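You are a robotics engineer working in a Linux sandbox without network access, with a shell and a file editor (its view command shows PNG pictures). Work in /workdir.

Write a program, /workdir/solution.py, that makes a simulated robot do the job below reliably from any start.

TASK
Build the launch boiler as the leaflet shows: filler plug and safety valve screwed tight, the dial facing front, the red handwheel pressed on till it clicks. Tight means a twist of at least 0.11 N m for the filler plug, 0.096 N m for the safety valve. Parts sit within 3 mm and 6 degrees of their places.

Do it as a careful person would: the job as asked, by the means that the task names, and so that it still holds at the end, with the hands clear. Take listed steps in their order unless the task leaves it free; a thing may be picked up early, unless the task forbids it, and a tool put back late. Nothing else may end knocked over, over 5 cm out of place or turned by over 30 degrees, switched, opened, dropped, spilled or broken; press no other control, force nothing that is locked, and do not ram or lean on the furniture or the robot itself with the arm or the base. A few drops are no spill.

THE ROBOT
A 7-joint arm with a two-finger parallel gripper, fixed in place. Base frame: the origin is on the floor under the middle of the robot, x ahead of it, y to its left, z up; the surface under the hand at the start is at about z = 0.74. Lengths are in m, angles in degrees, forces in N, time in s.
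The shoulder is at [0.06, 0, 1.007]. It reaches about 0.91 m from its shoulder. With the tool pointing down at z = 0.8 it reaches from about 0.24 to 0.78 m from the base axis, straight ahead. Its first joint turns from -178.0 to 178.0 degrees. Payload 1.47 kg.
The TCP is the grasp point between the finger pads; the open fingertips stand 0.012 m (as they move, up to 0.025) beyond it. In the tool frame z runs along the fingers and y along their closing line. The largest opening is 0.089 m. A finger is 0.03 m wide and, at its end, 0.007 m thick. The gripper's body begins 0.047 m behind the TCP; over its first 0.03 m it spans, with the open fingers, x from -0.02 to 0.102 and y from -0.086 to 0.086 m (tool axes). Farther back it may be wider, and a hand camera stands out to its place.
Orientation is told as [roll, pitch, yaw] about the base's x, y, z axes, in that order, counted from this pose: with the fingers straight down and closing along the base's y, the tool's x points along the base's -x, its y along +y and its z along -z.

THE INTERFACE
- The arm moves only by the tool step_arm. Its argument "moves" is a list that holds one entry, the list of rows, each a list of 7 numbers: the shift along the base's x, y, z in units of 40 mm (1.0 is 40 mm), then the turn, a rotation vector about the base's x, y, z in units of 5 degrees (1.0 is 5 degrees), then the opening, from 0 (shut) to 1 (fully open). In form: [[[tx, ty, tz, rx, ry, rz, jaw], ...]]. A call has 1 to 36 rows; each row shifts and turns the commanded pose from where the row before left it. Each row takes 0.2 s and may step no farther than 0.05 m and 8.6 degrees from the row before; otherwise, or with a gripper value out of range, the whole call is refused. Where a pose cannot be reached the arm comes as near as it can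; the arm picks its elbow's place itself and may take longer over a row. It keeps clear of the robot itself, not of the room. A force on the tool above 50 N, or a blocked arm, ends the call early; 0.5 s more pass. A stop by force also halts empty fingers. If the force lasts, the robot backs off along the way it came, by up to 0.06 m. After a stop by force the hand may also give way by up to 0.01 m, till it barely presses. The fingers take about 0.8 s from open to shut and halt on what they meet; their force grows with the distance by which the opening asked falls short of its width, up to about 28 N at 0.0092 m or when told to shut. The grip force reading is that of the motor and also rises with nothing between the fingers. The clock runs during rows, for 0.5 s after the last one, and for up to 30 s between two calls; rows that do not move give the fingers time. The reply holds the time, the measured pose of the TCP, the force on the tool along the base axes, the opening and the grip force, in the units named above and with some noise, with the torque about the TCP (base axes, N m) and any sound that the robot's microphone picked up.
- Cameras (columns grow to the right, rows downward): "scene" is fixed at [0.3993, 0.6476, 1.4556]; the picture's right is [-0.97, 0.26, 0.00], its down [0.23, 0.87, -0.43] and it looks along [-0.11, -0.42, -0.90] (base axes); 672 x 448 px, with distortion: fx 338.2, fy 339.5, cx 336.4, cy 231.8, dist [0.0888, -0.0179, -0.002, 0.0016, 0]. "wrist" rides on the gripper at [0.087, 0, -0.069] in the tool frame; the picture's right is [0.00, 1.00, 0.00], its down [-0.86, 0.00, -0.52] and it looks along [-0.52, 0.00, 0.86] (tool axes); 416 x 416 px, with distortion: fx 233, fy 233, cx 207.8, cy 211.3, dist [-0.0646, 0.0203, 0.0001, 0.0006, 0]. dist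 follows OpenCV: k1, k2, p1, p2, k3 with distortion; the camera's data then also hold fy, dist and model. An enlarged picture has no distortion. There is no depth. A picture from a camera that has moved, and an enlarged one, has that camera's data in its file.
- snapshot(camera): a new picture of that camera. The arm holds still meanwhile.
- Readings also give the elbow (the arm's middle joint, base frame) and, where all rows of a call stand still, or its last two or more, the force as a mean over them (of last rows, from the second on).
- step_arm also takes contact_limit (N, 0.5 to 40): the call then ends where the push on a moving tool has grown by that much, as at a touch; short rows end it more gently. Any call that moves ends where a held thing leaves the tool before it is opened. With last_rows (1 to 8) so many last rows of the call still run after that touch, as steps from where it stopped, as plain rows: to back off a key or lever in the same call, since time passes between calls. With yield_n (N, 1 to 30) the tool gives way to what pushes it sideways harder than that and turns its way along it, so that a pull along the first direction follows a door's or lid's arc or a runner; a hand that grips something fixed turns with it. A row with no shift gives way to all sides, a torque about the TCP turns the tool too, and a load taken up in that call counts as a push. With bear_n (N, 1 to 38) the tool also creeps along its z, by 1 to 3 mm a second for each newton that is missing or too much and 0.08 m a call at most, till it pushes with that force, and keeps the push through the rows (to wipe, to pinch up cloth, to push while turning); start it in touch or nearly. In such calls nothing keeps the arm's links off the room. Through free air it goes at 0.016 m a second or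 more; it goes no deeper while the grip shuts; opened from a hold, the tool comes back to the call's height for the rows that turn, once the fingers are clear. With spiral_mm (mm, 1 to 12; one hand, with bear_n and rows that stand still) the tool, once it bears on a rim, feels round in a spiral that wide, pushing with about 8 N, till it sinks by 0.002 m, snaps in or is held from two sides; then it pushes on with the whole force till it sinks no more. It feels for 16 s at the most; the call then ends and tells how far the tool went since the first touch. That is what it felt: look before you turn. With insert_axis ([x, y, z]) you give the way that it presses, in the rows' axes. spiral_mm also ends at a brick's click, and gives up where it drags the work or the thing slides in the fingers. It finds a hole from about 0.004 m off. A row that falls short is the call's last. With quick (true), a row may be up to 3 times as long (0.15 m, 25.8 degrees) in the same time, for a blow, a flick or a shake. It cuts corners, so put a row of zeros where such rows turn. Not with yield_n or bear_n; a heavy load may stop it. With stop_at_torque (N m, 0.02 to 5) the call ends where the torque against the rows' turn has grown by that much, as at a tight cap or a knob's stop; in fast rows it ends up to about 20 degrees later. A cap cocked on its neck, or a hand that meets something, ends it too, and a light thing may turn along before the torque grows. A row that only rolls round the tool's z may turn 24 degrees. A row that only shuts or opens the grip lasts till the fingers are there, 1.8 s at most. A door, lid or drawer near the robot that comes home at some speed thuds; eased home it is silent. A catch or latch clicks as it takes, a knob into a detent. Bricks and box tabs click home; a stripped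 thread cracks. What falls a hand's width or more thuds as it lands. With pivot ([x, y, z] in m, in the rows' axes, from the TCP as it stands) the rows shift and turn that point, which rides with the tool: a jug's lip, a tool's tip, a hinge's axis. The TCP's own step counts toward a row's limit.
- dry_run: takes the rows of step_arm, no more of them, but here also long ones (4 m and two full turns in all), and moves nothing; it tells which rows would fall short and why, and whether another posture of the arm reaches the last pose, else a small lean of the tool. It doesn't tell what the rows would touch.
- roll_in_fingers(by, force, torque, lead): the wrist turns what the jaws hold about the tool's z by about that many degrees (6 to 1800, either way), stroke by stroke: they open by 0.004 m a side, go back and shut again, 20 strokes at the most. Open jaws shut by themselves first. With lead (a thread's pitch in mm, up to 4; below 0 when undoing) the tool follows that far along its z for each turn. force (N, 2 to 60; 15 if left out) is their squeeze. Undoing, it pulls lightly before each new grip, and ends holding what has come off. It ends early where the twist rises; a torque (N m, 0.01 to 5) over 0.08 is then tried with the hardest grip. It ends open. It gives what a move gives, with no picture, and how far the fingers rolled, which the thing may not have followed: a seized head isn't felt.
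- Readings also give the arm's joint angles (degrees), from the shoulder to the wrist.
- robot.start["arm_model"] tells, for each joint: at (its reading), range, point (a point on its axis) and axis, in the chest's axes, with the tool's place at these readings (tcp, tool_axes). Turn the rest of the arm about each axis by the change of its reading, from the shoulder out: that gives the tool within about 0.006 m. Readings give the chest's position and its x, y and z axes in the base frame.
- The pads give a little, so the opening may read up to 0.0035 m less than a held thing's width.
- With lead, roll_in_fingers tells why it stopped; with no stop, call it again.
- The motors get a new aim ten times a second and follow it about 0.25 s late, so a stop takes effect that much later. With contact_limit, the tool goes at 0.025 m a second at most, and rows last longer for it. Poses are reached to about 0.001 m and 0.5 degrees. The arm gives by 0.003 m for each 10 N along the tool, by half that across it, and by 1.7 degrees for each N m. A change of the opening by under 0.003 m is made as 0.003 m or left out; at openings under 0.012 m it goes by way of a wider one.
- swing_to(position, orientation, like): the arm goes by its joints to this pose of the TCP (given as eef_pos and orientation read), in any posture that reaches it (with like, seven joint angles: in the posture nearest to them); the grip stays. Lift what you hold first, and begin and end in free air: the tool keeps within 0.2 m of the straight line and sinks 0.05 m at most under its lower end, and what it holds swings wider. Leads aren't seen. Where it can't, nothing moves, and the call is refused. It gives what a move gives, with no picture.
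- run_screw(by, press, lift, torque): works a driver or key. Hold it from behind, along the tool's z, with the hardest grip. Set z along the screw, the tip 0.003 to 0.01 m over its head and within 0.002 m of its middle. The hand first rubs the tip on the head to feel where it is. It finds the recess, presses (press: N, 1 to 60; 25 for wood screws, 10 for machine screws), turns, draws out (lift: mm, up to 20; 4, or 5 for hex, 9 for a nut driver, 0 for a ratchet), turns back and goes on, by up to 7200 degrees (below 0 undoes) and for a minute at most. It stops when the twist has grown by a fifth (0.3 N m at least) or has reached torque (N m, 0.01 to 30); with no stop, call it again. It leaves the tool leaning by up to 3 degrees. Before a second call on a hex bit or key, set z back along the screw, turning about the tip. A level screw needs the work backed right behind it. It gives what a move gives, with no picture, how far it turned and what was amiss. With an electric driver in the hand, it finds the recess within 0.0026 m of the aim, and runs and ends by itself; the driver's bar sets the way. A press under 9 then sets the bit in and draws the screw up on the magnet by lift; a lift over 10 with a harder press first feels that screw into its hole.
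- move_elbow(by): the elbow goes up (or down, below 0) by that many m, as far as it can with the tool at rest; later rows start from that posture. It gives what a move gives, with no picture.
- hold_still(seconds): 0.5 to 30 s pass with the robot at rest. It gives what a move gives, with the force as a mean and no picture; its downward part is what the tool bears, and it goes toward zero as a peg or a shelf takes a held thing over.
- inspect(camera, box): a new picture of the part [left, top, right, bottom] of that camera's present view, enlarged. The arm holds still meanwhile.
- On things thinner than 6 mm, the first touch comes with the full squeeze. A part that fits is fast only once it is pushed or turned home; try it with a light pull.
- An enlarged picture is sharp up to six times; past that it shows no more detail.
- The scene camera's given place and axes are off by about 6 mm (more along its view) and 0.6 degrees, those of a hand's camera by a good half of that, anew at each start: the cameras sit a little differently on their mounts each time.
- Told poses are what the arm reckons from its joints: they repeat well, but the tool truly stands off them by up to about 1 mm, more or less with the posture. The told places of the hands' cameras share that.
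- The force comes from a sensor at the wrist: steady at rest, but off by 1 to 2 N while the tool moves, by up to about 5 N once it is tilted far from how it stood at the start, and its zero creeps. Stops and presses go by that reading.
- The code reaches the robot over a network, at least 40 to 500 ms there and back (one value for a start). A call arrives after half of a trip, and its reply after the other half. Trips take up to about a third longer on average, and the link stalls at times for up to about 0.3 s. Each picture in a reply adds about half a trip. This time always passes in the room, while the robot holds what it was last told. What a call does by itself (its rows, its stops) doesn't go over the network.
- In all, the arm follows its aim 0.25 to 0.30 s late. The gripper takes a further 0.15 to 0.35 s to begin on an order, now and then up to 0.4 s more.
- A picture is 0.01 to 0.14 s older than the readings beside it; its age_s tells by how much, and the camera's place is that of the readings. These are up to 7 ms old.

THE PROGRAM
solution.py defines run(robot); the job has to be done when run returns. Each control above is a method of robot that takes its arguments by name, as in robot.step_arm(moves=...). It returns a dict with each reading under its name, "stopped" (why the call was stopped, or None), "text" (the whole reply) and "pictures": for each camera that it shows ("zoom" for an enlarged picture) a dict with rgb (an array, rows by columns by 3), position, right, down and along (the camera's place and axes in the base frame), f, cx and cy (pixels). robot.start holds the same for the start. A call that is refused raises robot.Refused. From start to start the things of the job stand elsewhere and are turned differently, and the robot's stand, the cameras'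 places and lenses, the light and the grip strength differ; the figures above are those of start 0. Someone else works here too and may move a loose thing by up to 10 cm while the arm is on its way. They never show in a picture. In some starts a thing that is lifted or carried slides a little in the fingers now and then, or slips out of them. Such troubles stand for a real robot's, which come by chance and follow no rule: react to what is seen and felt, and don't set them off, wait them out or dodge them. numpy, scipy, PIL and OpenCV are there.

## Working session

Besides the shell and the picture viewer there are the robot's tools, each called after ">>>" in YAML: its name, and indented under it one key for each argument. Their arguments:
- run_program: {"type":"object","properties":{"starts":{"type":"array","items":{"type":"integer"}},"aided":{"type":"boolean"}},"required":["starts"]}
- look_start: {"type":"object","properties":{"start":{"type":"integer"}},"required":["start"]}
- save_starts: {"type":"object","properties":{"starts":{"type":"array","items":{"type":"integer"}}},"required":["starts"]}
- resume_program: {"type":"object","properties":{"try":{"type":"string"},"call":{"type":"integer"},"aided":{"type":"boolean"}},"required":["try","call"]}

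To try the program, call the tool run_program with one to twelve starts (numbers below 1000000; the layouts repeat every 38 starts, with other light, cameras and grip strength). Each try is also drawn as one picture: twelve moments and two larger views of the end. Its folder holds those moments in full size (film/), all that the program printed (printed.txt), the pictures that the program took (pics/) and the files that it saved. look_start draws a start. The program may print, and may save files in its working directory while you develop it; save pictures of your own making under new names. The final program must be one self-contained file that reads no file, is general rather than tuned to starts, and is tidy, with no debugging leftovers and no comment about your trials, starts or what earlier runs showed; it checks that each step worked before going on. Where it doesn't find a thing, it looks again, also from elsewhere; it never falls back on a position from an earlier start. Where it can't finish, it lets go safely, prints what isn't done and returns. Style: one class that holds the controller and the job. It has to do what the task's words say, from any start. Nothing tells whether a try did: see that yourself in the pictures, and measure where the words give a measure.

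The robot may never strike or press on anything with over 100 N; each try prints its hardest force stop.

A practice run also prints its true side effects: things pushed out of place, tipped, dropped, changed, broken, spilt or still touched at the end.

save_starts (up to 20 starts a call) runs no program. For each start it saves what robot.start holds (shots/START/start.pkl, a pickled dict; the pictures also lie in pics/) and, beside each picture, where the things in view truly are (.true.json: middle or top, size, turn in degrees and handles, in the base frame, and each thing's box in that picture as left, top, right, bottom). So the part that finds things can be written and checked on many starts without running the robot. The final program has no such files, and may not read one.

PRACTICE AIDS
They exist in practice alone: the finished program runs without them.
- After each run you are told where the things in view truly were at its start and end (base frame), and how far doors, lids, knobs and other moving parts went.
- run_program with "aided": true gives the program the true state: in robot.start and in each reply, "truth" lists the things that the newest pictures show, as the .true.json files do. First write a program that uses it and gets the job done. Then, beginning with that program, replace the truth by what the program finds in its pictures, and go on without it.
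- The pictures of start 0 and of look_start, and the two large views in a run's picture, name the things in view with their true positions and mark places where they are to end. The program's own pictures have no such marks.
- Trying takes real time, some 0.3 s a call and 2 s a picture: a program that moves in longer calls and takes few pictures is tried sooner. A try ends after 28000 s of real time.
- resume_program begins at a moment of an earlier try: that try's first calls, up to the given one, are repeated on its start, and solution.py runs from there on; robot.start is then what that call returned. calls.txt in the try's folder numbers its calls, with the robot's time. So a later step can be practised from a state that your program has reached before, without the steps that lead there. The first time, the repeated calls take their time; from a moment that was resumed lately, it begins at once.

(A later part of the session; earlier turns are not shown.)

```bash
cd /workdir && cat src/25_robot.py src/30_vision.py src/35_finding.py
```

```text
# ------------------------------------------------------------------ hand and arm

OPEN = 88.9
TOOL_DOWN = pose(rotation=np.diag([-1.0, 1.0, -1.0]))


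def tip_reach(width):
    """How far the fingertips stand beyond the TCP; they swing on links."""
    return np.sqrt(55 ** 2 - (width / 2 - 9) ** 2) - 29.8


def finger_boxes(width):
    """One finger's pad, plate and rib, as (x, y, z) ranges in the tool's frame."""
    y, z = width / 2, tip_reach(width)
    return [((-14.5, 14.5), (y, y + 2), (z - 39.2, z - 2.1)), ((-15.7, 15.7), (y + 2, y + 6.9), (z - 41, z)),
            ((-7.7, 7.7), (y + 6.9, y + 13.8), (z - 38, z - 11))]


def hand_boxes(width):
    """The half of the hand that lies at positive y, from the finger to the wrist."""
    y, z = width / 2, tip_reach(width)
    return np.array(finger_boxes(width) + [
        ((-16, 16), (y + 1, y + 19), (z - 56, z - 36)), ((-16, 16), (min(y, 12), y + 19), (-60, z - 50)),
        ((-16, 16), (0, y + 42), (-100, z - 54)), ((-24, 24), (0, 55), (-77, -47)), ((-39, 39), (0, 60), (-150, -77)),
        ((-52, 52), (0, 66), (-290, -150)), ((66, 118), (0, 19), (-112, -57)), ((30, 80), (0, 9), (-135, -75)),
        ((-58, -30), (0, 28), (-118, -76))])


@lru_cache(64)
def hand_model(width, boxes=8):
    return model(*[block(x, np.multiply(y, s), z, 'black', spacing=1.8 if boxes <= 3 else 30)
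                   for x, y, z in hand_boxes(width)[:boxes] for s in (1, -1)], grain=1000)


def hand_gaps(tool, width, cloud, offsets=np.zeros((1, 3)), boxes=slice(None), most=15.0):
    """The least distance between the points and the hand, for each offset along its x and z; below zero if inside it."""
    p = np.float32(tool[:3, :3].T @ cloud.T - (tool[:3, 3] @ tool[:3, :3])[:, None])
    p[1] = abs(p[1])
    ranges, offsets = np.float32(hand_boxes(width)[boxes]), np.float32(offsets)
    wide = ranges + np.c_[offsets.min(0) - most, offsets.max(0) + most]
    p = p[:, ((p > wide[..., :1].min(0)) & (p < wide[..., 1:].max(0))).all(0)]
    gaps = np.full(len(offsets), most)
    for box, bounds in zip(ranges, wide):
        near = p[:, ((p > bounds[:, :1]) & (p < bounds[:, 1:])).all(0)] - box.mean(1, keepdims=True)
        if near.size:
            half = (box[:, 1] - box[:, 0]) / 2
            x, z = (abs(near[k] - offsets[:, k, None]) - half[k] for k in (0, 2))
            gaps = np.minimum(gaps, np.maximum(np.maximum(x, z, out=x), abs(near[1]) - half[1], out=x).min(1))
    return gaps


@lru_cache(64)
def hand_corners(width):
    corners = np.array([np.meshgrid(*box) for box in hand_boxes(width)]).reshape(-1, 3, 8).transpose(0, 2, 1).reshape(-1, 3)
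    return np.vstack([corners, corners * (1, -1, 1)])


def arm_model(start):
    told = start['arm_model']
    chest = pose(np.array(start['chest position']) * 1000, np.array(start['chest axes']).T)
    limits = np.array(told['range'], float) + (4, -4)
    limits[3] = 26, 166
    tool = pose(np.array(told['tcp']) * 1000, Rotation.from_matrix(np.array(told['tool_axes']).T).as_matrix())
    return SimpleNamespace(at=np.array(told['at']), limits=limits, points=moved(chest, np.array(told['point']) * 1000),
                           axes=unit(np.array(told['axis']) @ chest[:3, :3].T), tool=chest @ tool)


def forward(arm, joints):
    """The tool's pose, and a point and the axis of each joint."""
    R, t = np.eye(3), np.zeros(3)
    points, axes = np.empty((7, 3)), np.empty((7, 3))
    for k, vector in enumerate(arm.axes * np.radians(joints - arm.at)[:, None]):
        points[k], axes[k] = R @ arm.points[k] + t, R @ arm.axes[k]
        R = R @ cv2.Rodrigues(vector)[0]
        t = points[k] - R @ arm.points[k]
    return pose(t, R) @ arm.tool, points, axes


def joints_for(arm, tool, seed=None):
    """Joint angles that reach the pose with the elbow up, or None."""
    if seed is None:
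        wrist = tool[:3, 3] - 250 * tool[:3, 2] - arm.points[0]
        joints = np.array([heading(wrist), 10, 0, 110, 0, 60, 0.0])
        rest = forward(arm, joints)[0][:3, :3].T @ tool[:3, :3]
        joints[6] = heading((rest[0, 0] + rest[1, 1], rest[1, 0] - rest[0, 1]))
    else:
        joints = np.array(seed, float)
    ease = np.array([1, 1, 0.4, 1, 1, 1, 1])
    for _ in range(30):
        now, points, axes = forward(arm, joints)
        error = np.r_[tool[:3, 3] - now[:3, 3], 300 * cv2.Rodrigues(tool[:3, :3] @ now[:3, :3].T)[0].ravel()]
        if np.linalg.norm(error) < 0.3:
            if seed is None:
                joints[6] = (joints[6] + 180) % 360 - 180
            return joints if arm.limits[6, 0] < joints[6] < arm.limits[6, 1] else None
        J = np.vstack([np.cross(axes, now[:3, 3] - points).T, 300 * axes.T]) * ease
        step = ease * (J.T @ np.linalg.solve(J @ J.T + 30 * np.eye(6), error))
        joints += np.degrees(step) * min(1, 0.5 / abs(step).max())
        joints[:6] = np.clip(joints[:6], *arm.limits[:6].T)
    return None


def awkwardness(joints):
    """How near a posture comes to the limits of the wrist and elbow, and to the wrist's dead point."""
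    if joints is None:
        return np.inf
    return (max(0, abs(joints[6]) - 130) / 20 + max(0, 45 - joints[3]) / 20 + max(0, joints[3] - 152) / 10
            + max(0, 25 - joints[5]) / 12 + max(0, abs(joints[4]) - 60) / 30)


def lean_cost(tool):
    """What it costs to lean the tool from straight down."""
    lean = np.degrees(np.arccos(np.clip(-tool[2, 2], -1, 1)))
    return (lean / 45) ** 2 if lean < 85 else np.inf


def between(a, b, step=12.0, step_degrees=4.0):
    """Poses on the straight way from a to b, with b but without a."""
    way, vector = b[:3, 3] - a[:3, 3], cv2.Rodrigues(b[:3, :3] @ a[:3, :3].T)[0].ravel()
    count = max(1, int(np.ceil(max(np.linalg.norm(way) / step, np.degrees(np.linalg.norm(vector)) / step_degrees))))
    return [pose(a[:3, 3] + way * s, cv2.Rodrigues(vector * s)[0] @ a[:3, :3]) for s in np.arange(1, count + 1) / count]


def poses_on(way):
    """Poses on a way of straight legs, without its first."""
    return [T for a, b in zip(way, way[1:]) for T in between(a, b)]


def land_points(kind, axis, width, level):
    """Points midway between two pads that close on a part along the axis at the given width, where they touch it."""
    shape = SHAPES[kind]
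    ends = np.stack([shape.faces, np.roll(shape.faces, 1, 1)], 2).reshape(-1, 2, 3)
    points = [np.linspace(a, b, int(2 * np.linalg.norm(b - a)) + 1) for a, b in ends[(abs(ends @ axis - level) < 0.03).all(1)]]
    points.append(shape.skin[(abs(shape.skin @ axis - level) < 0.03) & (shape.skin_normals @ axis > 0.999)])
    points = (np.vstack(points) - axis * width / 2) * (Z if KINDS[kind].round and axis is not Z else 1)
    return np.unique(np.round(2 * points) / 2, axis=0)


@lru_cache(None)
def holds(kind):
    """The ways to hold a part. Each is an attitude of the tool in the part's frame, with the offsets that suit it."""
    shape, found = SHAPES[kind], []
    heft = 1.0 if kind == 'barrel' else 0.25
    for place in KINDS[kind].lands:
        axis, width = place.axis, place.width
        land, tip = land_points(kind, axis, width, place.level), tip_reach(width)
        middle = shape.middle + axis * ((land[0] - shape.middle) @ axis)
        pitches = np.arange(-172.5, 181, 7.5)
        if KINDS[kind].round:
            pitches = [0] if axis is Z else pitches[pitches >= 0]
        for pitch in pitches:
            frame = pose(middle) @ turn(axis, pitch) @ swing(Y, axis) @ TOOL_DOWN
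            p, own = moved(inverse(frame), land), moved(inverse(frame), shape.cloud)
            xs = np.arange(-30, 31, 3.0) if shape.reach > 25 else np.arange(-20, 21, 2.0)
            offsets = np.array([(x, 0, z - tip) for x in xs for z in p[:, 2].min() + np.r_[4:16:1.0, 16:38:3.0]])
            across, behind = abs(p[:, 0] - offsets[:, :1]), tip + offsets[:, 2:] - p[:, 2]
            touch = np.float32((across < 13.5) & (behind > 3) & (behind < 38))
            count = np.maximum(touch.sum(1, keepdims=True), 1)
            centre = touch @ p / count
            span = np.sqrt(12 * np.maximum(touch @ p ** 2 / count - centre ** 2, 1e-6).sum(1))
            good = (span > 2.4) & (hand_gaps(frame, width, shape.cloud, offsets, slice(3, None), 4.0) > 2.5)
            for point in own[abs(own[:, 1]) > width / 2 + 0.4]:
                good &= (abs(point[0] - offsets[:, 0]) > 16) | (abs(tip + offsets[:, 2] - point[2] - 20.5) > 21)
            depth = np.maximum(tip + offsets[:, 2] - centre[:, 2], 3)
            costs = (3 + heft * np.linalg.norm(centre, axis=1)) / span + abs(centre[:, 0] - offsets[:, 0]) / 60 + 1 / (depth - 2.3)
            if good.any():
                found += [SimpleNamespace(frame=frame @ side, axis=axis, width=width, pitch=pitch, costs=costs[good],
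                                          offsets=moved(side, offsets[good]), centres=moved(side, centre[good]))
                          for side in (turn(Z, 0), turn(Z, 180))]
    return found


# ------------------------------------------------------------------ pictures

PACKING = {np.dtype(np.uint8): 255, np.dtype(np.int16): 4096}


def stitched(tiles):
    """Enlarged pictures from one place, evened out in brightness and joined into one."""
    f = tiles[0]['f']
    spans = [((np.array([(0, 0), t['rgb'].shape[1::-1]]) - (t['cx'], t['cy'])) * f / t['f']) for t in tiles]
    low, high = np.min(spans, axis=(0, 1)), np.max(spans, axis=(0, 1))
    rgb = np.zeros((*np.round(high - low).astype(int)[::-1], 3), np.float32)
    for tile, span in zip(tiles, spans):
        part = cv2.warpAffine(tile['rgb'].astype(np.float32), np.c_[np.eye(2) * f / tile['f'], span[0] - low],
                              rgb.shape[1::-1], borderValue=(np.nan,) * 3)
        both = (rgb[..., 1] > 0) & (part[..., 1] > 20) & (part[..., 1] < 230)
        if both.sum() > 200:
            part *= np.median(rgb[both, 1] / part[both, 1])
        rgb = np.where(np.isnan(part), rgb, part)
    return {**tiles[0], 'rgb': rgb, 'cx': -low[0], 'cy': -low[1]}


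def packed(image, kind=np.uint8):
    """An image in whole numbers, which take less room; `sample` reads it back."""
    return np.rint(image * PACKING[np.dtype(kind)]).astype(kind)


def make_view(picture, lens):
    """An undistorted picture with its camera; `lens` is the correction to the camera's told pose."""
    told = pose(np.array(picture['position']) * 1000,
                Rotation.from_matrix(np.array([picture[k] for k in ('right', 'down', 'along')]).T).as_matrix())
    rgb = cv2.GaussianBlur(picture['rgb'].astype(np.float32), (0, 0), 0.7)
    red, green, blue = np.log(rgb + 25).transpose(2, 0, 1)
    tones = packed(np.dstack([(red + green + blue) / 3, 1.5 * (red - green), 1.2 * (green - blue)]), np.int16)
    return SimpleNamespace(filled=rgb.max(2) > 0, tones=tones, told=told, T=told @ lens, f=picture['f'],
                           centre=np.array([picture['cx'], picture['cy']]), size=np.array(rgb.shape[1::-1]),
                           blockers=[], open=None, paints=None, play=1e-4)


def project(view, points):
    p = (np.asarray(points) - view.T[:3, 3]) @ view.T[:3, :3]
    return p[..., :2] / np.maximum(p[..., 2:], 1.0) * view.f + view.centre


def onto_level(view, pixels, height):
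    """Where the rays through the pixels meet a level plane."""
    pixels = np.asarray(pixels, float)
    rays = np.concatenate([(pixels - view.centre) / view.f, np.ones_like(pixels[..., :1])], -1) @ view.T[:3, :3].T
    return view.T[:3, 3] + rays * (height - view.T[2, 3]) / np.minimum(rays[..., 2:], -1e-3)


def in_sight(view, points, margin=3):
    pixels = project(view, points)
    seen = ((pixels > margin) & (pixels < view.size - 1 - margin)).all(1)
    for shape, T in view.blockers:
        back = inverse(T)
        eye, p = moved(back, view.T[:3, 3]), moved(back, points)
        near = seen & (np.linalg.norm(np.cross(unit(p - eye), shape.middle - eye), axis=1) < shape.reach)
        if near.any():
            seen[near] = ~hidden(shape, eye, p[near])
    return seen


def sample(image, pixels):
    pixels = pixels.astype(np.float32)
    values = cv2.remap(image, pixels[..., 0], pixels[..., 1], cv2.INTER_LINEAR, borderMode=cv2.BORDER_REPLICATE)
    return values / np.float32(PACKING[image.dtype])


def edges_in_view(shape, T, view):
    points, tangents = visible_edges(shape, moved(inverse(T), view.T[:3, 3]))
    world = moved(T, points)
    slant = np.linalg.norm(np.cross(tangents @ T[:3, :3].T, unit(world - view.T[:3, 3])), axis=1)
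    seen = in_sight(view, world) & (slant > 0.25)
    return points[seen], tangents[seen]


def common_shift(merit, across):
    """The one shift in the picture, in steps of the search lines, that brings most of the model onto edges."""
    half = merit.shape[1] // 2
    shifts = np.mgrid[-half:half + 1, -half:half + 1].reshape(2, -1).T
    shifts = shifts[np.linalg.norm(shifts, axis=1) <= half]
    some = slice(None, None, 1 + len(merit) // 250)
    wide = cv2.GaussianBlur(cv2.dilate(merit[some].astype(np.float32) ** 2, np.ones((1, 3))), (5, 1), 0)
    total = np.take_along_axis(wide, np.rint(across[some] @ shifts.T).astype(int) + half, 1).mean(0)
    return shifts[(total * (1 - 0.1 * (shifts ** 2).sum(1) / half ** 2)).argmax()]


def match_edges(view, T, points, tangents, reach):
    """Looks across each model edge, up to `reach` mm, for the picture's edge.

    Gives the gaps in mm, their weights, and how the gaps change with the thing's and the camera's pose."""
    C = inverse(view.T) @ T
    p, t = moved(C, points), tangents @ C[:3, :3].T
    pixels = p[:, :2] / p[:, 2:] * view.f + view.centre
    along = unit(t[:, :2] * p[:, 2:] - p[:, :2] * t[:, 2:])
    across = np.c_[-along[:, 1], along[:, 0]]
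    pixel_size = p[:, 2] / view.f
    spread = max(reach / np.median(pixel_size), 1.5)
    stride = max(1.0, spread / 16)
    steps = np.arange(-np.ceil(spread / stride) - 2, np.ceil(spread / stride) + 3) * stride
    line = pixels[:, None] + steps[None, :, None] * across[:, None]
    side = max(1.5, min(4.0, 0.5 / np.median(pixel_size))) * along[:, None]
    strips = [sample(view.tones, line + k * side) for k in (-1, 0, 1)]
    strip = sum(strips) / 3
    strength = np.linalg.norm(strip[:, 2:] - strip[:, :-2], axis=2)
    slant = np.linalg.norm(strips[2] - strips[0], axis=2)[:, 1:-1] / np.linalg.norm(side[0])
    left, here, right = strength[:, :-2], strength[:, 1:-1], strength[:, 2:]
    merit = here / (here + 0.1) * (here >= left) * (here > right) * (slant[:, 1:-1] < 0.6 * here + 0.01)
    off = steps[2:-2] if reach < 2.5 else 2.5 * (steps[2:-2] - (across @ common_shift(merit, across) * stride)[:, None])
    best = (merit * np.exp(-(off / (0.7 * spread)) ** 2)).argmax(1)
    pick = np.arange(len(best)), best
    fine = 0.5 * (right[pick] - left[pick]) / np.maximum(2 * here[pick] - left[pick] - right[pick], 1e-6)
    gaps = (steps[2:-2][best] + np.clip(fine, -0.5, 0.5) * stride) * pixel_size
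    push = np.c_[across, -(across * p[:, :2]).sum(1) / p[:, 2]]
    own = push @ C[:3, :3]
    return SimpleNamespace(gaps=gaps, weights=merit[pick], pixel_size=pixel_size,
                           by_thing=np.c_[own, np.cross(points, own)], by_camera=-np.c_[push, np.cross(p, push)])


def robust(match, reach):
    scale = np.maximum(0.35 * reach, 0.6 * match.pixel_size)
    return match.weights / (1 + (match.gaps / scale) ** 2) ** 2


def fit(shape, T, views, reaches=(3, 2, 1.2, 0.7, 0.5), give=(5, 5, 5, 10, 10, 10), about=None):
    """Moves the model onto its edges in the views, and each view sideways as far as its play allows.

    `give` is the model's freedom (mm, degrees) along its own axes, or along those of the frame `about`."""
    own = np.eye(4) if about is None else inverse(about) @ T
    R = own[:3, :3]
    carry = np.block([[R, np.cross(own[:3, 3], R.T).T], [0 * R, R]]) / np.r_[give[:3], np.radians(give[3:])][:, None]
    stiffness = np.diag(np.r_[np.zeros(6), np.repeat([view.play for view in views], 2) ** -2.0])
    stiffness[:6, :6] = carry.T @ carry
    start, slips = T, np.zeros(2 * len(views))
    for reach in reaches:
        seen = [(view, *edges_in_view(shape, T, view)) for view in views]
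        for _ in range(3):
            H, g = stiffness.copy(), -stiffness @ np.r_[departure(start, T), slips]
            for k, (view, points, tangents) in enumerate(seen):
                if len(points) > 5:
                    m, columns = match_edges(view, T, points, tangents, reach), np.r_[0:6, 6 + 2 * k, 7 + 2 * k]
                    J, w = np.c_[m.by_thing, m.by_camera[:, :2]], robust(m, reach) / (0.4 + m.pixel_size) ** 2
                    H[np.ix_(columns, columns)] += (J.T * w) @ J
                    g[columns] += (J.T * w) @ m.gaps
            step = np.linalg.solve(H, g)
            T, slips = nudged(T, step[:6]), slips + step[6:]
            for view, slip in zip(views, step[6:].reshape(-1, 2)):
                view.T = view.T @ shift(*slip)
    return T


def edge_support(shape, T, views):
    """The share of the model's edges in sight that lie on an edge of the pictures, and their number."""
    found = count = 0
    for view in views:
        points, tangents = edges_in_view(shape, T, view)
        if len(points) > 5:
            m = match_edges(view, T, points, tangents, 0.7)
            found += (np.minimum(m.weights / 0.4, 1) * (abs(m.gaps) < 0.35 + 0.5 * m.pixel_size)).sum()
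            count += len(points)
    return found / max(count, 1), count


def fit_lens(things, views, lens, reaches, play=(4.0, 0.5)):
    """Fits the camera's seat on the hand together with the things, each a [shape, pose, views, give] list."""
    for view in views:
        view.T = view.told @ lens
    gives = np.array([np.repeat(play, 3)] + [thing[3] for thing in things], float) * np.repeat((1, np.pi / 180), 3)
    starts = [lens] + [thing[1] for thing in things]
    for reach in reaches:
        seen = [[(view, *edges_in_view(shape, T, view)) for view in own] for shape, T, own, _ in things]
        for _ in range(3):
            H = np.diag(gives.ravel() ** -2)
            g = -H @ np.concatenate([departure(start, T) for start, T in zip(starts, [lens] + [thing[1] for thing in things])])
            for k, (_, T, _, _) in enumerate(things):
                columns = np.r_[0:6, 6 + 6 * k:12 + 6 * k]
                for view, points, tangents in seen[k]:
                    if len(points) > 5:
                        m = match_edges(view, T, points, tangents, reach)
                        J, w = np.c_[m.by_camera, m.by_thing], robust(m, reach) / (0.2 + m.pixel_size) ** 2
                        H[np.ix_(columns, columns)] += (J.T * w) @ J
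                        g[columns] += (J.T * w) @ m.gaps
            step = np.linalg.solve(H, g)
            lens = nudged(lens, step[:6])
            for view in views:
                view.T = view.told @ lens
            for k, thing in enumerate(things):
                thing[1] = nudged(thing[1], step[6 + 6 * k:12 + 6 * k])
    return lens


# ------------------------------------------------------------------ finding things

PAINTS = ('brass', 'copper', 'black', 'white', 'red', 'steel')


def top_view(view, frame, xs, ys, image, mask):
    """An image of the view laid onto the plane z = 0 of the frame, and where the mask leaves it in sight."""
    grid = np.stack([*np.meshgrid(xs, ys), np.zeros((len(ys), len(xs)))], -1)
    pixels = project(view, moved(frame, grid))
    return sample(image, pixels), (moved(inverse(view.T) @ frame, grid)[..., 2] > 1) & (sample(mask, pixels) > 0.99)


def uncovered(view, solids, margin, paints=PAINTS):
    """A mask of where the picture shows none of the (shape, pose) pairs' faces that have one of the paints."""
    mask = np.pad(view.filled[1:-1, 1:-1], 1) * np.uint8(255)
    for shape, T in solids:
        for face in project(view, moved(T, shape.faces[np.isin(shape.paints, paints)])):
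            cv2.fillConvexPoly(mask, face.clip(-20000, 20000).astype(np.int32), 0)
    return cv2.erode(mask, np.ones((2 * margin + 1,) * 2, np.uint8))


def open_pixels(view):
    """A mask of where the picture is not covered by the hand."""
    if view.open is None:
        view.open = uncovered(view, view.blockers[:1], 5)
    return view.open


def tints(view, wood):
    """How much lighter, redder and yellower than the board each pixel is."""
    return np.moveaxis(view.tones / np.float32(PACKING[view.tones.dtype]) - wood, -1, 0)


def board_guess(view, near, span, yaws, step):
    """The pose near the given one at which the bright, warm board with the dark bedplate on it stands out best."""
    xs, ys = np.arange(-370, 455, step), np.arange(-245, 150, step)
    pattern = np.zeros((len(ys), len(xs)), np.float32)
    for shape, value in ((SHAPES['board'], 1), (SHAPES['bedplate'], -0.5)):
        pattern[np.ix_((ys > shape.low[1]) & (ys < shape.high[1]), (xs > shape.low[0]) & (xs < shape.high[0]))] = value
    best = (-np.inf, None)
    for yaw in yaws:
        frame = near @ turn(Z, yaw)
        tones, seen = top_view(view, frame, *(np.arange(v[0] - span, v[-1] + span, step) for v in (xs, ys)),
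                               view.tones, open_pixels(view))
        tones = tones - np.median(tones[seen], axis=0)
        wood = (np.tanh((tones[..., 1] - 0.05) / 0.1) + tones[..., 0]) * seen
        score = cv2.matchTemplate(wood.astype(np.float32), pattern - pattern.mean(), cv2.TM_CCORR)
        row, column = np.unravel_index(score.argmax(), score.shape)
        if score.max() > best[0]:
            best = (score.max(), frame @ shift(column * step - span, row * step - span))
    return best[1]


def leaflet_guess(views, board, wood):
    """The pose of the leaflet, which leans back behind the board: where its white rim borders on something else."""
    rim = [(x, 5) for x in np.linspace(-205, 205, 14)] + [(s * 205, z) for s in (1, -1) for z in np.linspace(20, 150, 6)]
    outside = [(x, -7) for x in np.linspace(-205, 205, 14)] + [(s * 218, z) for s in (1, -1) for z in np.linspace(20, 150, 6)]
    lean = turn(X, -30)
    spots = moved(lean, np.insert(np.array(rim + outside), 1, 0, axis=1))
    places = moved(board, [(x, y, -BOARD_THICKNESS) for x in range(-300, 400, 8) for y in range(120, 380, 6)])
    papers = []
    for view in views:
        light, red, yellow = tints(view, wood)
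        paper = expit((-0.1 - yellow) / 0.03) * expit((red + 0.29) / 0.03) * expit((light + 0.7) / 0.1)
        papers.append(np.dstack([packed(paper), open_pixels(view)]))
    best = (-np.inf, None)
    for yaw in np.arange(-40, 41, 2.5):
        R = (board @ turn(Z, yaw))[:3, :3]
        score = 0
        for view, paper in zip(views, papers):
            values = sample(paper, project(view, places[:, None] + spots @ R.T))
            on, off = np.split(values, 2, axis=1)
            score = score + ((on[..., 0] - off[..., 0]) * on[..., 1] * off[..., 1]).sum(1)
        if score.max() > best[0]:
            best = (score.max(), pose(places[score.argmax()], R) @ lean)
    return best[1]
```

```bash
cd /workdir && cat src/37_search.py
```

```text
def sphere(count):
    k = np.arange(count) + 0.5
    z, a = 1 - 2 * k / count, k * np.pi * (3 - 5 ** 0.5)
    return np.c_[np.sqrt(1 - z * z) * np.cos(a), np.sqrt(1 - z * z) * np.sin(a), z]


SIGHTS = sphere(300)


@lru_cache(None)
def attitudes(kind):
    """The turns in which a loose part is looked for."""
    if not KINDS[kind].round:
        on_edges = [turn(axis, a)[:3, :3] @ up for axis, up in ((X, Z), (Y, Z), (Z, X)) for a in range(0, 360, 15)]
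        ups = [*np.unique(np.round(on_edges, 6), axis=0), *(up for up in sphere(70) if min(abs(up)) > 0.16)]
        yaws = range(0, 360, 15) if kind == 'dial' else range(0, 360 if kind == 'barrel' else 180, 9)
        return np.array([(turn(Z, yaw) @ swing(up, Z))[:3, :3] for up in ups for yaw in yaws])
    level = [turn(Z, a)[:3, 0] for a in range(0, 360, 10)]
    return np.array([swing(Z, axis)[:3, :3] for axis in (Z, -Z, *level, *sphere(170))])


@lru_cache(None)
def template(kind, sight):
    """Edge points, their tangents, skin points and their paints, as a part shows them from one side."""
    shape = SHAPES[kind]
    eye = shape.middle + 400 * SIGHTS[sight]
    points, tangents = visible_edges(shape, eye)
    facing = np.flatnonzero(shape.skin_normals @ SIGHTS[sight] > 0.35)
    facing = facing[np.linspace(0, len(facing) - 1, 120).astype(int)]
    facing = facing[~hidden(shape, eye, shape.skin[facing])]
    facing = facing[np.linspace(0, len(facing) - 1, 30).astype(int)]
    some = np.linspace(0, len(points) - 1, 70).astype(int)
    return (points[some] - shape.middle, tangents[some], shape.skin[facing] - shape.middle,
            np.array([PAINTS.index(paint) for paint in shape.skin_paints[facing]]))


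def patch_about(view, centre, half=110, scale=0.8):
    """A cut-out that faces the centre: the strength of its edges in eight directions, and its paints."""
    sight = unit(view.T[:3, 3] - centre)
    right = unit(np.cross(sight, view.T[:3, 1]))
    axes = np.array([right, np.cross(right, sight)])
    steps = np.arange(-half, half + 1) * scale
    pixels = project(view, centre + np.stack(np.meshgrid(steps, steps), -1) @ axes)
    tones, seen = sample(view.tones, pixels), sample(open_pixels(view), pixels)
    gx, gy = (cv2.Sobel(tones, -1, *order, scale=0.25) for order in ((1, 0), (0, 1)))
    a, b = (gx * gx - gy * gy).sum(2), 2 * (gx * gy).sum(2)
    strength = np.hypot(a, b) ** 0.5
    merit = seen * strength ** 2 / (strength ** 2 + 0.1 ** 2) * (strength > 0.6 * cv2.dilate(strength, np.ones((3, 3))))
    normal = np.arctan2(b, a)
    edges = [merit * np.maximum(0, -np.cos(normal - k * np.pi / 4)) ** 2 for k in range(8)]
    return SimpleNamespace(sight=sight, axes=axes / scale, half=half, scale=scale, edges=np.array(edges, np.float32),
                           paints=sample(view.paints, pixels).transpose(2, 0, 1) * seen)


def search(kind, centre, lifts, patches, count):
    """The best few poses of a part near the centre, with its lowest point at one of the given heights."""
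    shape, turns = SHAPES[kind], attitudes(kind)
    step = max(1.6, shape.reach / 11)
    grid = np.arange(-6, 7) * step
    shifts = np.array([(x, y, z - centre[2]) for x in grid for y in grid for z in lifts if np.hypot(x, y) < 6.3 * step])
    stand = -((shape.cloud[::3] - shape.middle) @ turns[:, 2].T).min(0)
    total, weights = 0, np.float32([1 / 70] * 70 + [0.5 / 30] * 30)
    for patch in patches:
        size, blur = 2 * patch.half + 1, 2 * round(0.4 * step / patch.scale) + 1
        maps = np.array([cv2.blur(cv2.dilate(e, np.ones((blur, blur))), (blur, blur)) for e in patch.edges] + list(patch.paints))
        seen = [template(kind, sight) for sight in ((patch.sight @ turns) @ SIGHTS.T).argmax(1)]
        points, tangents, skin, paints = (np.array(one) for one in zip(*seen))
        flat = np.einsum('ij,njk->nki', patch.axes, turns)
        along = tangents @ flat
        layers = np.c_[np.rint(np.arctan2(along[..., 1], along[..., 0]) * 8 / np.pi).astype(int) % 8, 8 + paints]
        pixels = np.concatenate([points, skin], 1) @ flat + stand[:, None, None] * patch.axes[:, 2] + patch.half
        index = layers * size * size + np.rint(pixels).astype(int) @ (1, size)
        offsets = np.rint(shifts @ patch.axes.T).astype(int) @ (1, size)
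        maps = packed(maps)
        total = total + np.array([weights @ maps.take(row[:, None] + offsets, mode='clip') for row in index])
    found, best = [], total.max(1)
    for _ in range(count):
        n = best.argmax()
        middle = centre + shifts[total[n].argmax()] + Z * stand[n]
        found.append((best[n] / 255 / len(patches), pose(middle, turns[n]) @ pose(-shape.middle)))
        alike = turns[:, :, 2] @ turns[n][:, 2] > 0.88
        if not KINDS[kind].round:
            alike &= turns[:, :, 0] @ turns[n][:, 0] > 0.88
        best[alike] = 0
    return found


def wood_tone(views, board):
    """The board's colour, against which all other colours are judged."""
    spots = moved(board, [(x, y, 0) for x in range(-320, 410, 8) for y in range(-195, 105, 8)])
    tones = np.vstack([sample(view.tones, project(view, spots[in_sight(view, spots)])[None])[0] for view in views])
    return np.median(tones[tones[:, 0] > np.median(tones[:, 0]) - 0.15], axis=0)


def paint_maps(view, wood):
    """How much each pixel looks like each of the PAINTS."""
    light, red, yellow = tints(view, wood)
    not_green, scarlet = expit((red + 0.32) / 0.03), expit((red - 2 * yellow - 0.8) / 0.1)
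    return np.dstack([packed(expit((yellow - 0.15) / 0.04) * expit((yellow + 0.15 - red) / 0.05)),
                      packed(expit((red - 0.25) / 0.05) * expit((red - yellow - 0.08) / 0.05) * (1 - scarlet)),
                      packed(expit((-0.68 - light) / 0.08) * expit((0.02 - yellow) / 0.04) * not_green),
                      packed(expit((-0.13 - yellow) / 0.035) * expit((light + 0.12) / 0.08) * not_green),
                      packed(scarlet), packed(np.full_like(light, 0.6))])


def paint_layers(views, masks, frame, xs, ys, heights):
    """At the heights over the frame, how well the views agree on each paint."""
    layers = {}
    for height in heights:
        total, count = 0, 0
        for view, mask in zip(views, masks):
            shares, seen = top_view(view, frame @ shift(z=height), xs, ys, view.paints, mask)
            eye = moved(inverse(frame), view.T[:3, 3])
            weight = np.float32(seen * view.f ** 2 / ((xs - eye[0]) ** 2 + (ys[:, None] - eye[1]) ** 2 + eye[2] ** 2))[..., None]
            total, count = total + weight * np.log(shares + 0.08), count + weight
        layers[height] = np.exp((total - 0.75) / (count + 0.3)) - 0.08
    return layers


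def blobs(layers, xs, ys, kind):
    """The places, best first, at which a patch of the part's paint and size stands out."""
    size = max(3.5, SHAPES[kind].reach / 4) / (xs[1] - xs[0])
    planes = [layer[..., PAINTS.index(KINDS[kind].paint)] for layer in layers.values()]
    peaks = np.array([cv2.GaussianBlur(p, (0, 0), size) - 0.8 * cv2.GaussianBlur(p, (0, 0), 2 * size + 7) for p in planes])
    best = peaks.max(0)
    rows, columns = np.nonzero((best > 0.02) & (best >= cv2.dilate(best, np.ones((9, 9)))))
    return np.c_[xs[columns], ys[rows], np.array(list(layers))[peaks.argmax(0)[rows, columns]]][np.argsort(-best[rows, columns])]


def perches(kind, views, board, solids):
    """Places on top of what is built at which a patch of the part's paint shows that doesn't belong there."""
    paint, (xs, ys) = KINDS[kind].paint, (np.arange(-130, 210, 2.0), np.arange(-76, 77, 2.0))
    masks = [uncovered(view, solids, 3, [paint]) & open_pixels(view) for view in views]
    cloud = moved(inverse(board), np.vstack([moved(T, shape.cloud) for shape, T in solids]))
    tree, grid, layers = cKDTree(cloud), np.stack(np.meshgrid(xs, ys), -1), {}
    for height, layer in paint_layers(views, masks, board, xs, ys, range(28, 200, 9)).items():
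        near = tree.query(np.dstack([grid, 0 * grid[..., 0] + height]), distance_upper_bound=min(30, SHAPES[kind].reach + 8))[0]
        layers[height] = layer * np.isfinite(near)[..., None]
    return blobs(layers, xs, ys, kind)


def paint_match(shape, T, view):
    """How well the model's paints agree with the picture, and how much of them lies just outside its outline."""
    eye = moved(inverse(T), view.T[:3, 3])
    front = np.flatnonzero(np.einsum('ij,ij->i', shape.normals, shape.faces[:, 0] - eye) < 0)
    front = front[np.argsort(-np.linalg.norm(shape.faces[front].mean(1) - eye, axis=1))]
    scale = np.linalg.norm(eye - shape.middle) / view.f / 0.5
    corners = project(view, moved(T, shape.faces[front])) * scale
    low = corners.min((0, 1)) - 12
    labels = np.full(np.ceil(corners.max((0, 1)) + 12 - low).astype(int)[::-1], 255, np.uint8)
    for face, paint in zip(np.rint(corners - low).astype(np.int32), shape.paints[front]):
        cv2.fillConvexPoly(labels, face, PAINTS.index(paint))
    pixels = (np.stack(np.meshgrid(*map(np.arange, labels.shape[::-1])), -1) + low) / scale
    paints, seen = sample(view.paints, pixels), sample(open_pixels(view), pixels) > 0.9
    away = cv2.distanceTransform((labels == 255).astype(np.uint8), cv2.DIST_L2, 3)
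    inside, round_it = seen & (away == 0), seen & (away > 3) & (away < 9)
    if inside.sum() < 30 or round_it.sum() < 30:
        return None
    return paints[inside, labels[inside]].mean(), paints[round_it, np.bincount(labels[inside]).argmax()].mean()


def hole_match(shape, T, view):
    """A shield mirrors what is round it and is known by its holes: how well they show, and how well those of one upside down."""
    on_rims = cKDTree(HOLES).query(shape.points)[0] < 5
    rims = SimpleNamespace(**{**vars(shape), 'rounds': [], 'points': shape.points[on_rims], 'tangents': shape.tangents[on_rims]})
    support, count = edge_support(rims, T, [view])
    if count < 40 or abs(unit(view.T[:3, 3] - moved(T, shape.middle)) @ T[:3, 1]) < 0.28:
        return None
    return support, 0.12 + edge_support(rims, T @ about(shape.middle, turn(Y, 180)), [view])[0]


def rate(kind, T, views):
    """How well a pose explains the views: the share of edges found, the paints, and the worth of it all."""
    shape = SHAPES[kind]
    support, count = edge_support(shape, T, views)
    match = hole_match if kind == 'shield' else paint_match
    matches = [m for m in (match(shape, T, view) for view in views) if m is not None]
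    inside, outside = np.mean(matches, axis=0) if matches else (0, 0)
    worth = max(0, support - 0.3) * count / len(views) * (inside - outside + 0.1)
    return SimpleNamespace(kind=kind, T=T, views=views, support=support, inside=inside, outside=outside, worth=worth)


def has_its_paint(one, margin):
    """Whether a rated pose stands out by the part's paint."""
    return one.inside > max(0.35, one.outside + margin)


def fitted(kind, T, views, *how, **options):
    """The rated result of a fit; the views themselves stay as they are."""
    views = [SimpleNamespace(**vars(view)) for view in views]
    return rate(kind, fit(SHAPES[kind], T, views, *how, **options), views)


def best_views(views, centre, count=3):
    corners = centre + np.array([(0, 0, 0), (20, 20, 10), (-20, 20, 10), (20, -20, 10), (-20, -20, 10)])
    clear = [view for view in views if in_sight(view, corners).sum() >= 4]
    return sorted(clear, key=lambda view: np.linalg.norm(view.T[:3, 3] - centre) / view.f)[:count]


def about_middle(kind, T, step):
    return T @ about(SHAPES[kind].middle, step)


def polished(kind, T, views, reaches=(3, 2, 1.2, 0.7)):
    """The best of the fits that start from the pose, from its mirror poses and from poses a little off."""
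    shape = SHAPES[kind]
    along = np.eye(3)[(shape.high - shape.low).argmax()] * shape.reach / 7
    steps = [np.eye(4), turn(X, 180), pose(along), pose(-along), swing(Z, T[2, :3] * np.sign(T[2, 2] + 1e-6))]
    steps += {'valve': [turn(Z, a) for a in (15, 30, 45)], 'dial': [turn(Z, 180)],
              'shield': [shift(x, 0, 2) @ turn(X, 180) for x in (9, -9)],
              'barrel': [about(-shape.middle, turn(X, a)) for a in range(30, 360, 30)]}.get(kind, [])
    fits = [fitted(kind, about_middle(kind, T, step), views, (4, *reaches), (8, 8, 8, 15, 15, 15)) for step in steps]
    return max(fits, key=lambda one: one.worth)


def specks(view, blur):
    """Pixels at which a small patch of edges stands out from smooth ground, but not on shields that are known."""
    tones = cv2.GaussianBlur(view.tones / np.float32(PACKING[view.tones.dtype]), (0, 0), max(0.3, blur / 8))
    strength = sum((cv2.Sobel(tones, -1, *order, scale=max(1, blur / 5) / 4) ** 2).sum(2) for order in ((1, 0), (0, 1)))
    edges = strength / (strength + 0.09 ** 2)
    peaks = cv2.GaussianBlur(edges, (0, 0), blur) - cv2.GaussianBlur(edges, (0, 0), 1.7 * blur)
    free = open_pixels(view) & uncovered(view, [solid for solid in view.blockers if solid[0] is SHAPES['shield']], 1)
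    tops = peaks >= cv2.dilate(peaks, np.ones((2 * round(blur) + 1,) * 2))
    return np.argwhere(tops & (peaks > 0.02) & (free > 0))[:, ::-1].astype(float)


def zigzags(points, blur):
    """The longest runs, of five to nine of the points, that go zigzag in even steps."""
    if len(points) < 9:
        return []
    tree, found, parts = cKDTree(points), [], set()
    runs = np.array([(a, b, c) for a, *near in tree.query(points, 8)[1] for b in near for c in near if b != c])
    area = abs(np.linalg.det(points[runs[:, 1:]] - points[runs[:, :1]]))
    runs = runs[(area > 8 * blur ** 2) & (area < 110 * blur ** 2)]
    for length in range(4, 10):
        gaps, nearest = tree.query(points[runs[:, -1]] + points[runs[:, -2]] - points[runs[:, -3]])
        runs = np.c_[runs, nearest][gaps < 1.1 * blur]
        found += [tuple(run) for run in runs if length > 4 and run[0] < run[-1]]
        parts |= {tuple(part) for run in runs for part in (run[1:], run[:-1]) if length > 7}
    return [points[list(run)] for run in found if run not in parts]


def shield_guesses(view, level):
    """Poses of a shield at about the level whose holes would lie on specks of the picture, likeliest first."""
    distance = min(600, np.linalg.norm(onto_level(view, view.size / 2, level) - view.T[:3, 3]))
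    camera, guesses = np.array([[view.f, 0, view.centre[0]], [0, view.f, view.centre[1]], [0, 0, 1]]), []
    for blur in np.array([2.2, 3.0]) * view.f / distance:
        for run in zigzags(specks(view, blur), blur):
            for first in range(len(HOLES) - len(run) + 1):
                solved = cv2.solvePnPGeneric(HOLES[first:first + len(run)], run, camera, None, flags=cv2.SOLVEPNP_IPPE)
                guesses += [(len(run) - 5 * error[0] / blur, view.T @ pose(place.ravel(), cv2.Rodrigues(rotation)[0]))
                            for rotation, place, error in zip(*solved[1:]) if error[0] < 0.5 * blur]
    return [T for _, T in sorted(guesses, key=lambda one: -one[0]) if -50 < moved(T, HOLES[4])[2] - level < 100]


def shield_sightings(views, board):
    """Rated poses of a shield anywhere in the views, best first."""
    rated = []
    for view in views:
        singles = [fitted('shield', T, [view], (5, 3, 2, 1.2, 0.7), (12, 12, 12, 20, 8, 8))
                   for T in shield_guesses(view, board[2, 3] + 15)[:20]]
        for one in sorted(singles, key=lambda one: -one.worth)[:2]:
            others = [other for other in best_views(views, moved(one.T, HOLES[4])) if other is not view]
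            rated.append(fitted('shield', one.T, [view] + others, (3, 2, 1.2, 0.7)))
    return sorted(rated, key=lambda one: -one.worth)


def sightings(kind, places, views, board):
    """Rated poses of a part near the places, best first."""
    if kind == 'shield':
        return shield_sightings(views, board)
    rough = []
    for place in places:
        own = best_views(views, place)
        if len(own) > 1:
            patches = [patch_about(view, place) for view in own]
            spot = moved(inverse(board), place)
            by_bedplate = beyond(SHAPES['bedplate'], spot[:2]) < 25
            lifts = board[2, 3] + np.arange(-BOARD_THICKNESS, 29 if by_bedplate else 9, 4)
            if by_bedplate and spot[2] > 27:
                lifts = place[2] + np.arange(-min(SHAPES[kind].reach, 35) - 14, 19, 4)
            found = search(kind, place, lifts, patches, 3 if len(places) > 1 else 8)
            rough += [(score + 0.3 * (rank == 0), T, own) for rank, (score, T) in enumerate(found)]
    rough.sort(key=lambda one: -one[0])
    rated = [fitted(kind, T, own, (5, 3, 2, 1.2, 0.7), (6, 6, 6, 12, 12, 12)) for _, T, own in rough[:28]]
    return sorted(rated, key=lambda one: -one.worth)


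def overlap(shape, T, other, other_T):
    """The share of a shape's skin that lies within another shape or falls in with its skin."""
    relative = inverse(other_T) @ T
    p, normals = moved(relative, shape.skin), shape.skin_normals @ relative[:3, :3].T
    near = beyond(other, p) < 2
    nearest = cKDTree(other.skin).query(p[near])[1] if near.any() else []
    over = ((p[near] - other.skin[nearest]) * other.skin_normals[nearest]).sum(1)
    alike = (normals[near] * other.skin_normals[nearest]).sum(1) > 0.5
    return (over < np.where(alike, 2, -1.5)).sum() / len(p)


def clashes(kind, T, solids):
    """Whether a part at the pose would take up the room of one of the (shape, pose) pairs."""
    return any(max(overlap(SHAPES[kind], T, *other), overlap(*other, SHAPES[kind], T)) > 0.25 for other in solids)


def find_parts(kinds, views, board, xs, ys, known, perched):
    """Finds as many of the parts as the views show, the most telling ones first; if `perched`, also on top of what is built."""
    kinds, found = list(kinds), []
    for least in (0.5, 0.42):
        solids, candidates = known + [(SHAPES[one.kind], one.T) for one in found], []
        layers = paint_layers(views, [uncovered(view, solids, 3) & open_pixels(view) for view in views], board, xs, ys, (-5, 7, 19))
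        for kind in set(kinds):
            candidates += sightings(kind, moved(board, blobs(layers, xs, ys, kind)[:KINDS[kind].rivals]), views, board)
            if perched and kind != 'shield':
                candidates += sightings(kind, moved(board, perches(kind, views, board, solids)[:6]), views, board)
        for one in sorted(candidates, key=lambda one: -one.worth):
            shape, taken = SHAPES[one.kind], known + [(SHAPES[other.kind], other.T) for other in found]
            if one.kind in kinds and has_its_paint(one, 0.1) and not clashes(one.kind, one.T, taken):
                one = max(one, polished(one.kind, one.T, one.views), key=lambda one: one.worth)
                if one.support > least:
                    found.append(one)
                    kinds.remove(one.kind)
                    for view in views:
                        view.blockers.append((shape, one.T))
        if not kinds:
            break
    return found
```

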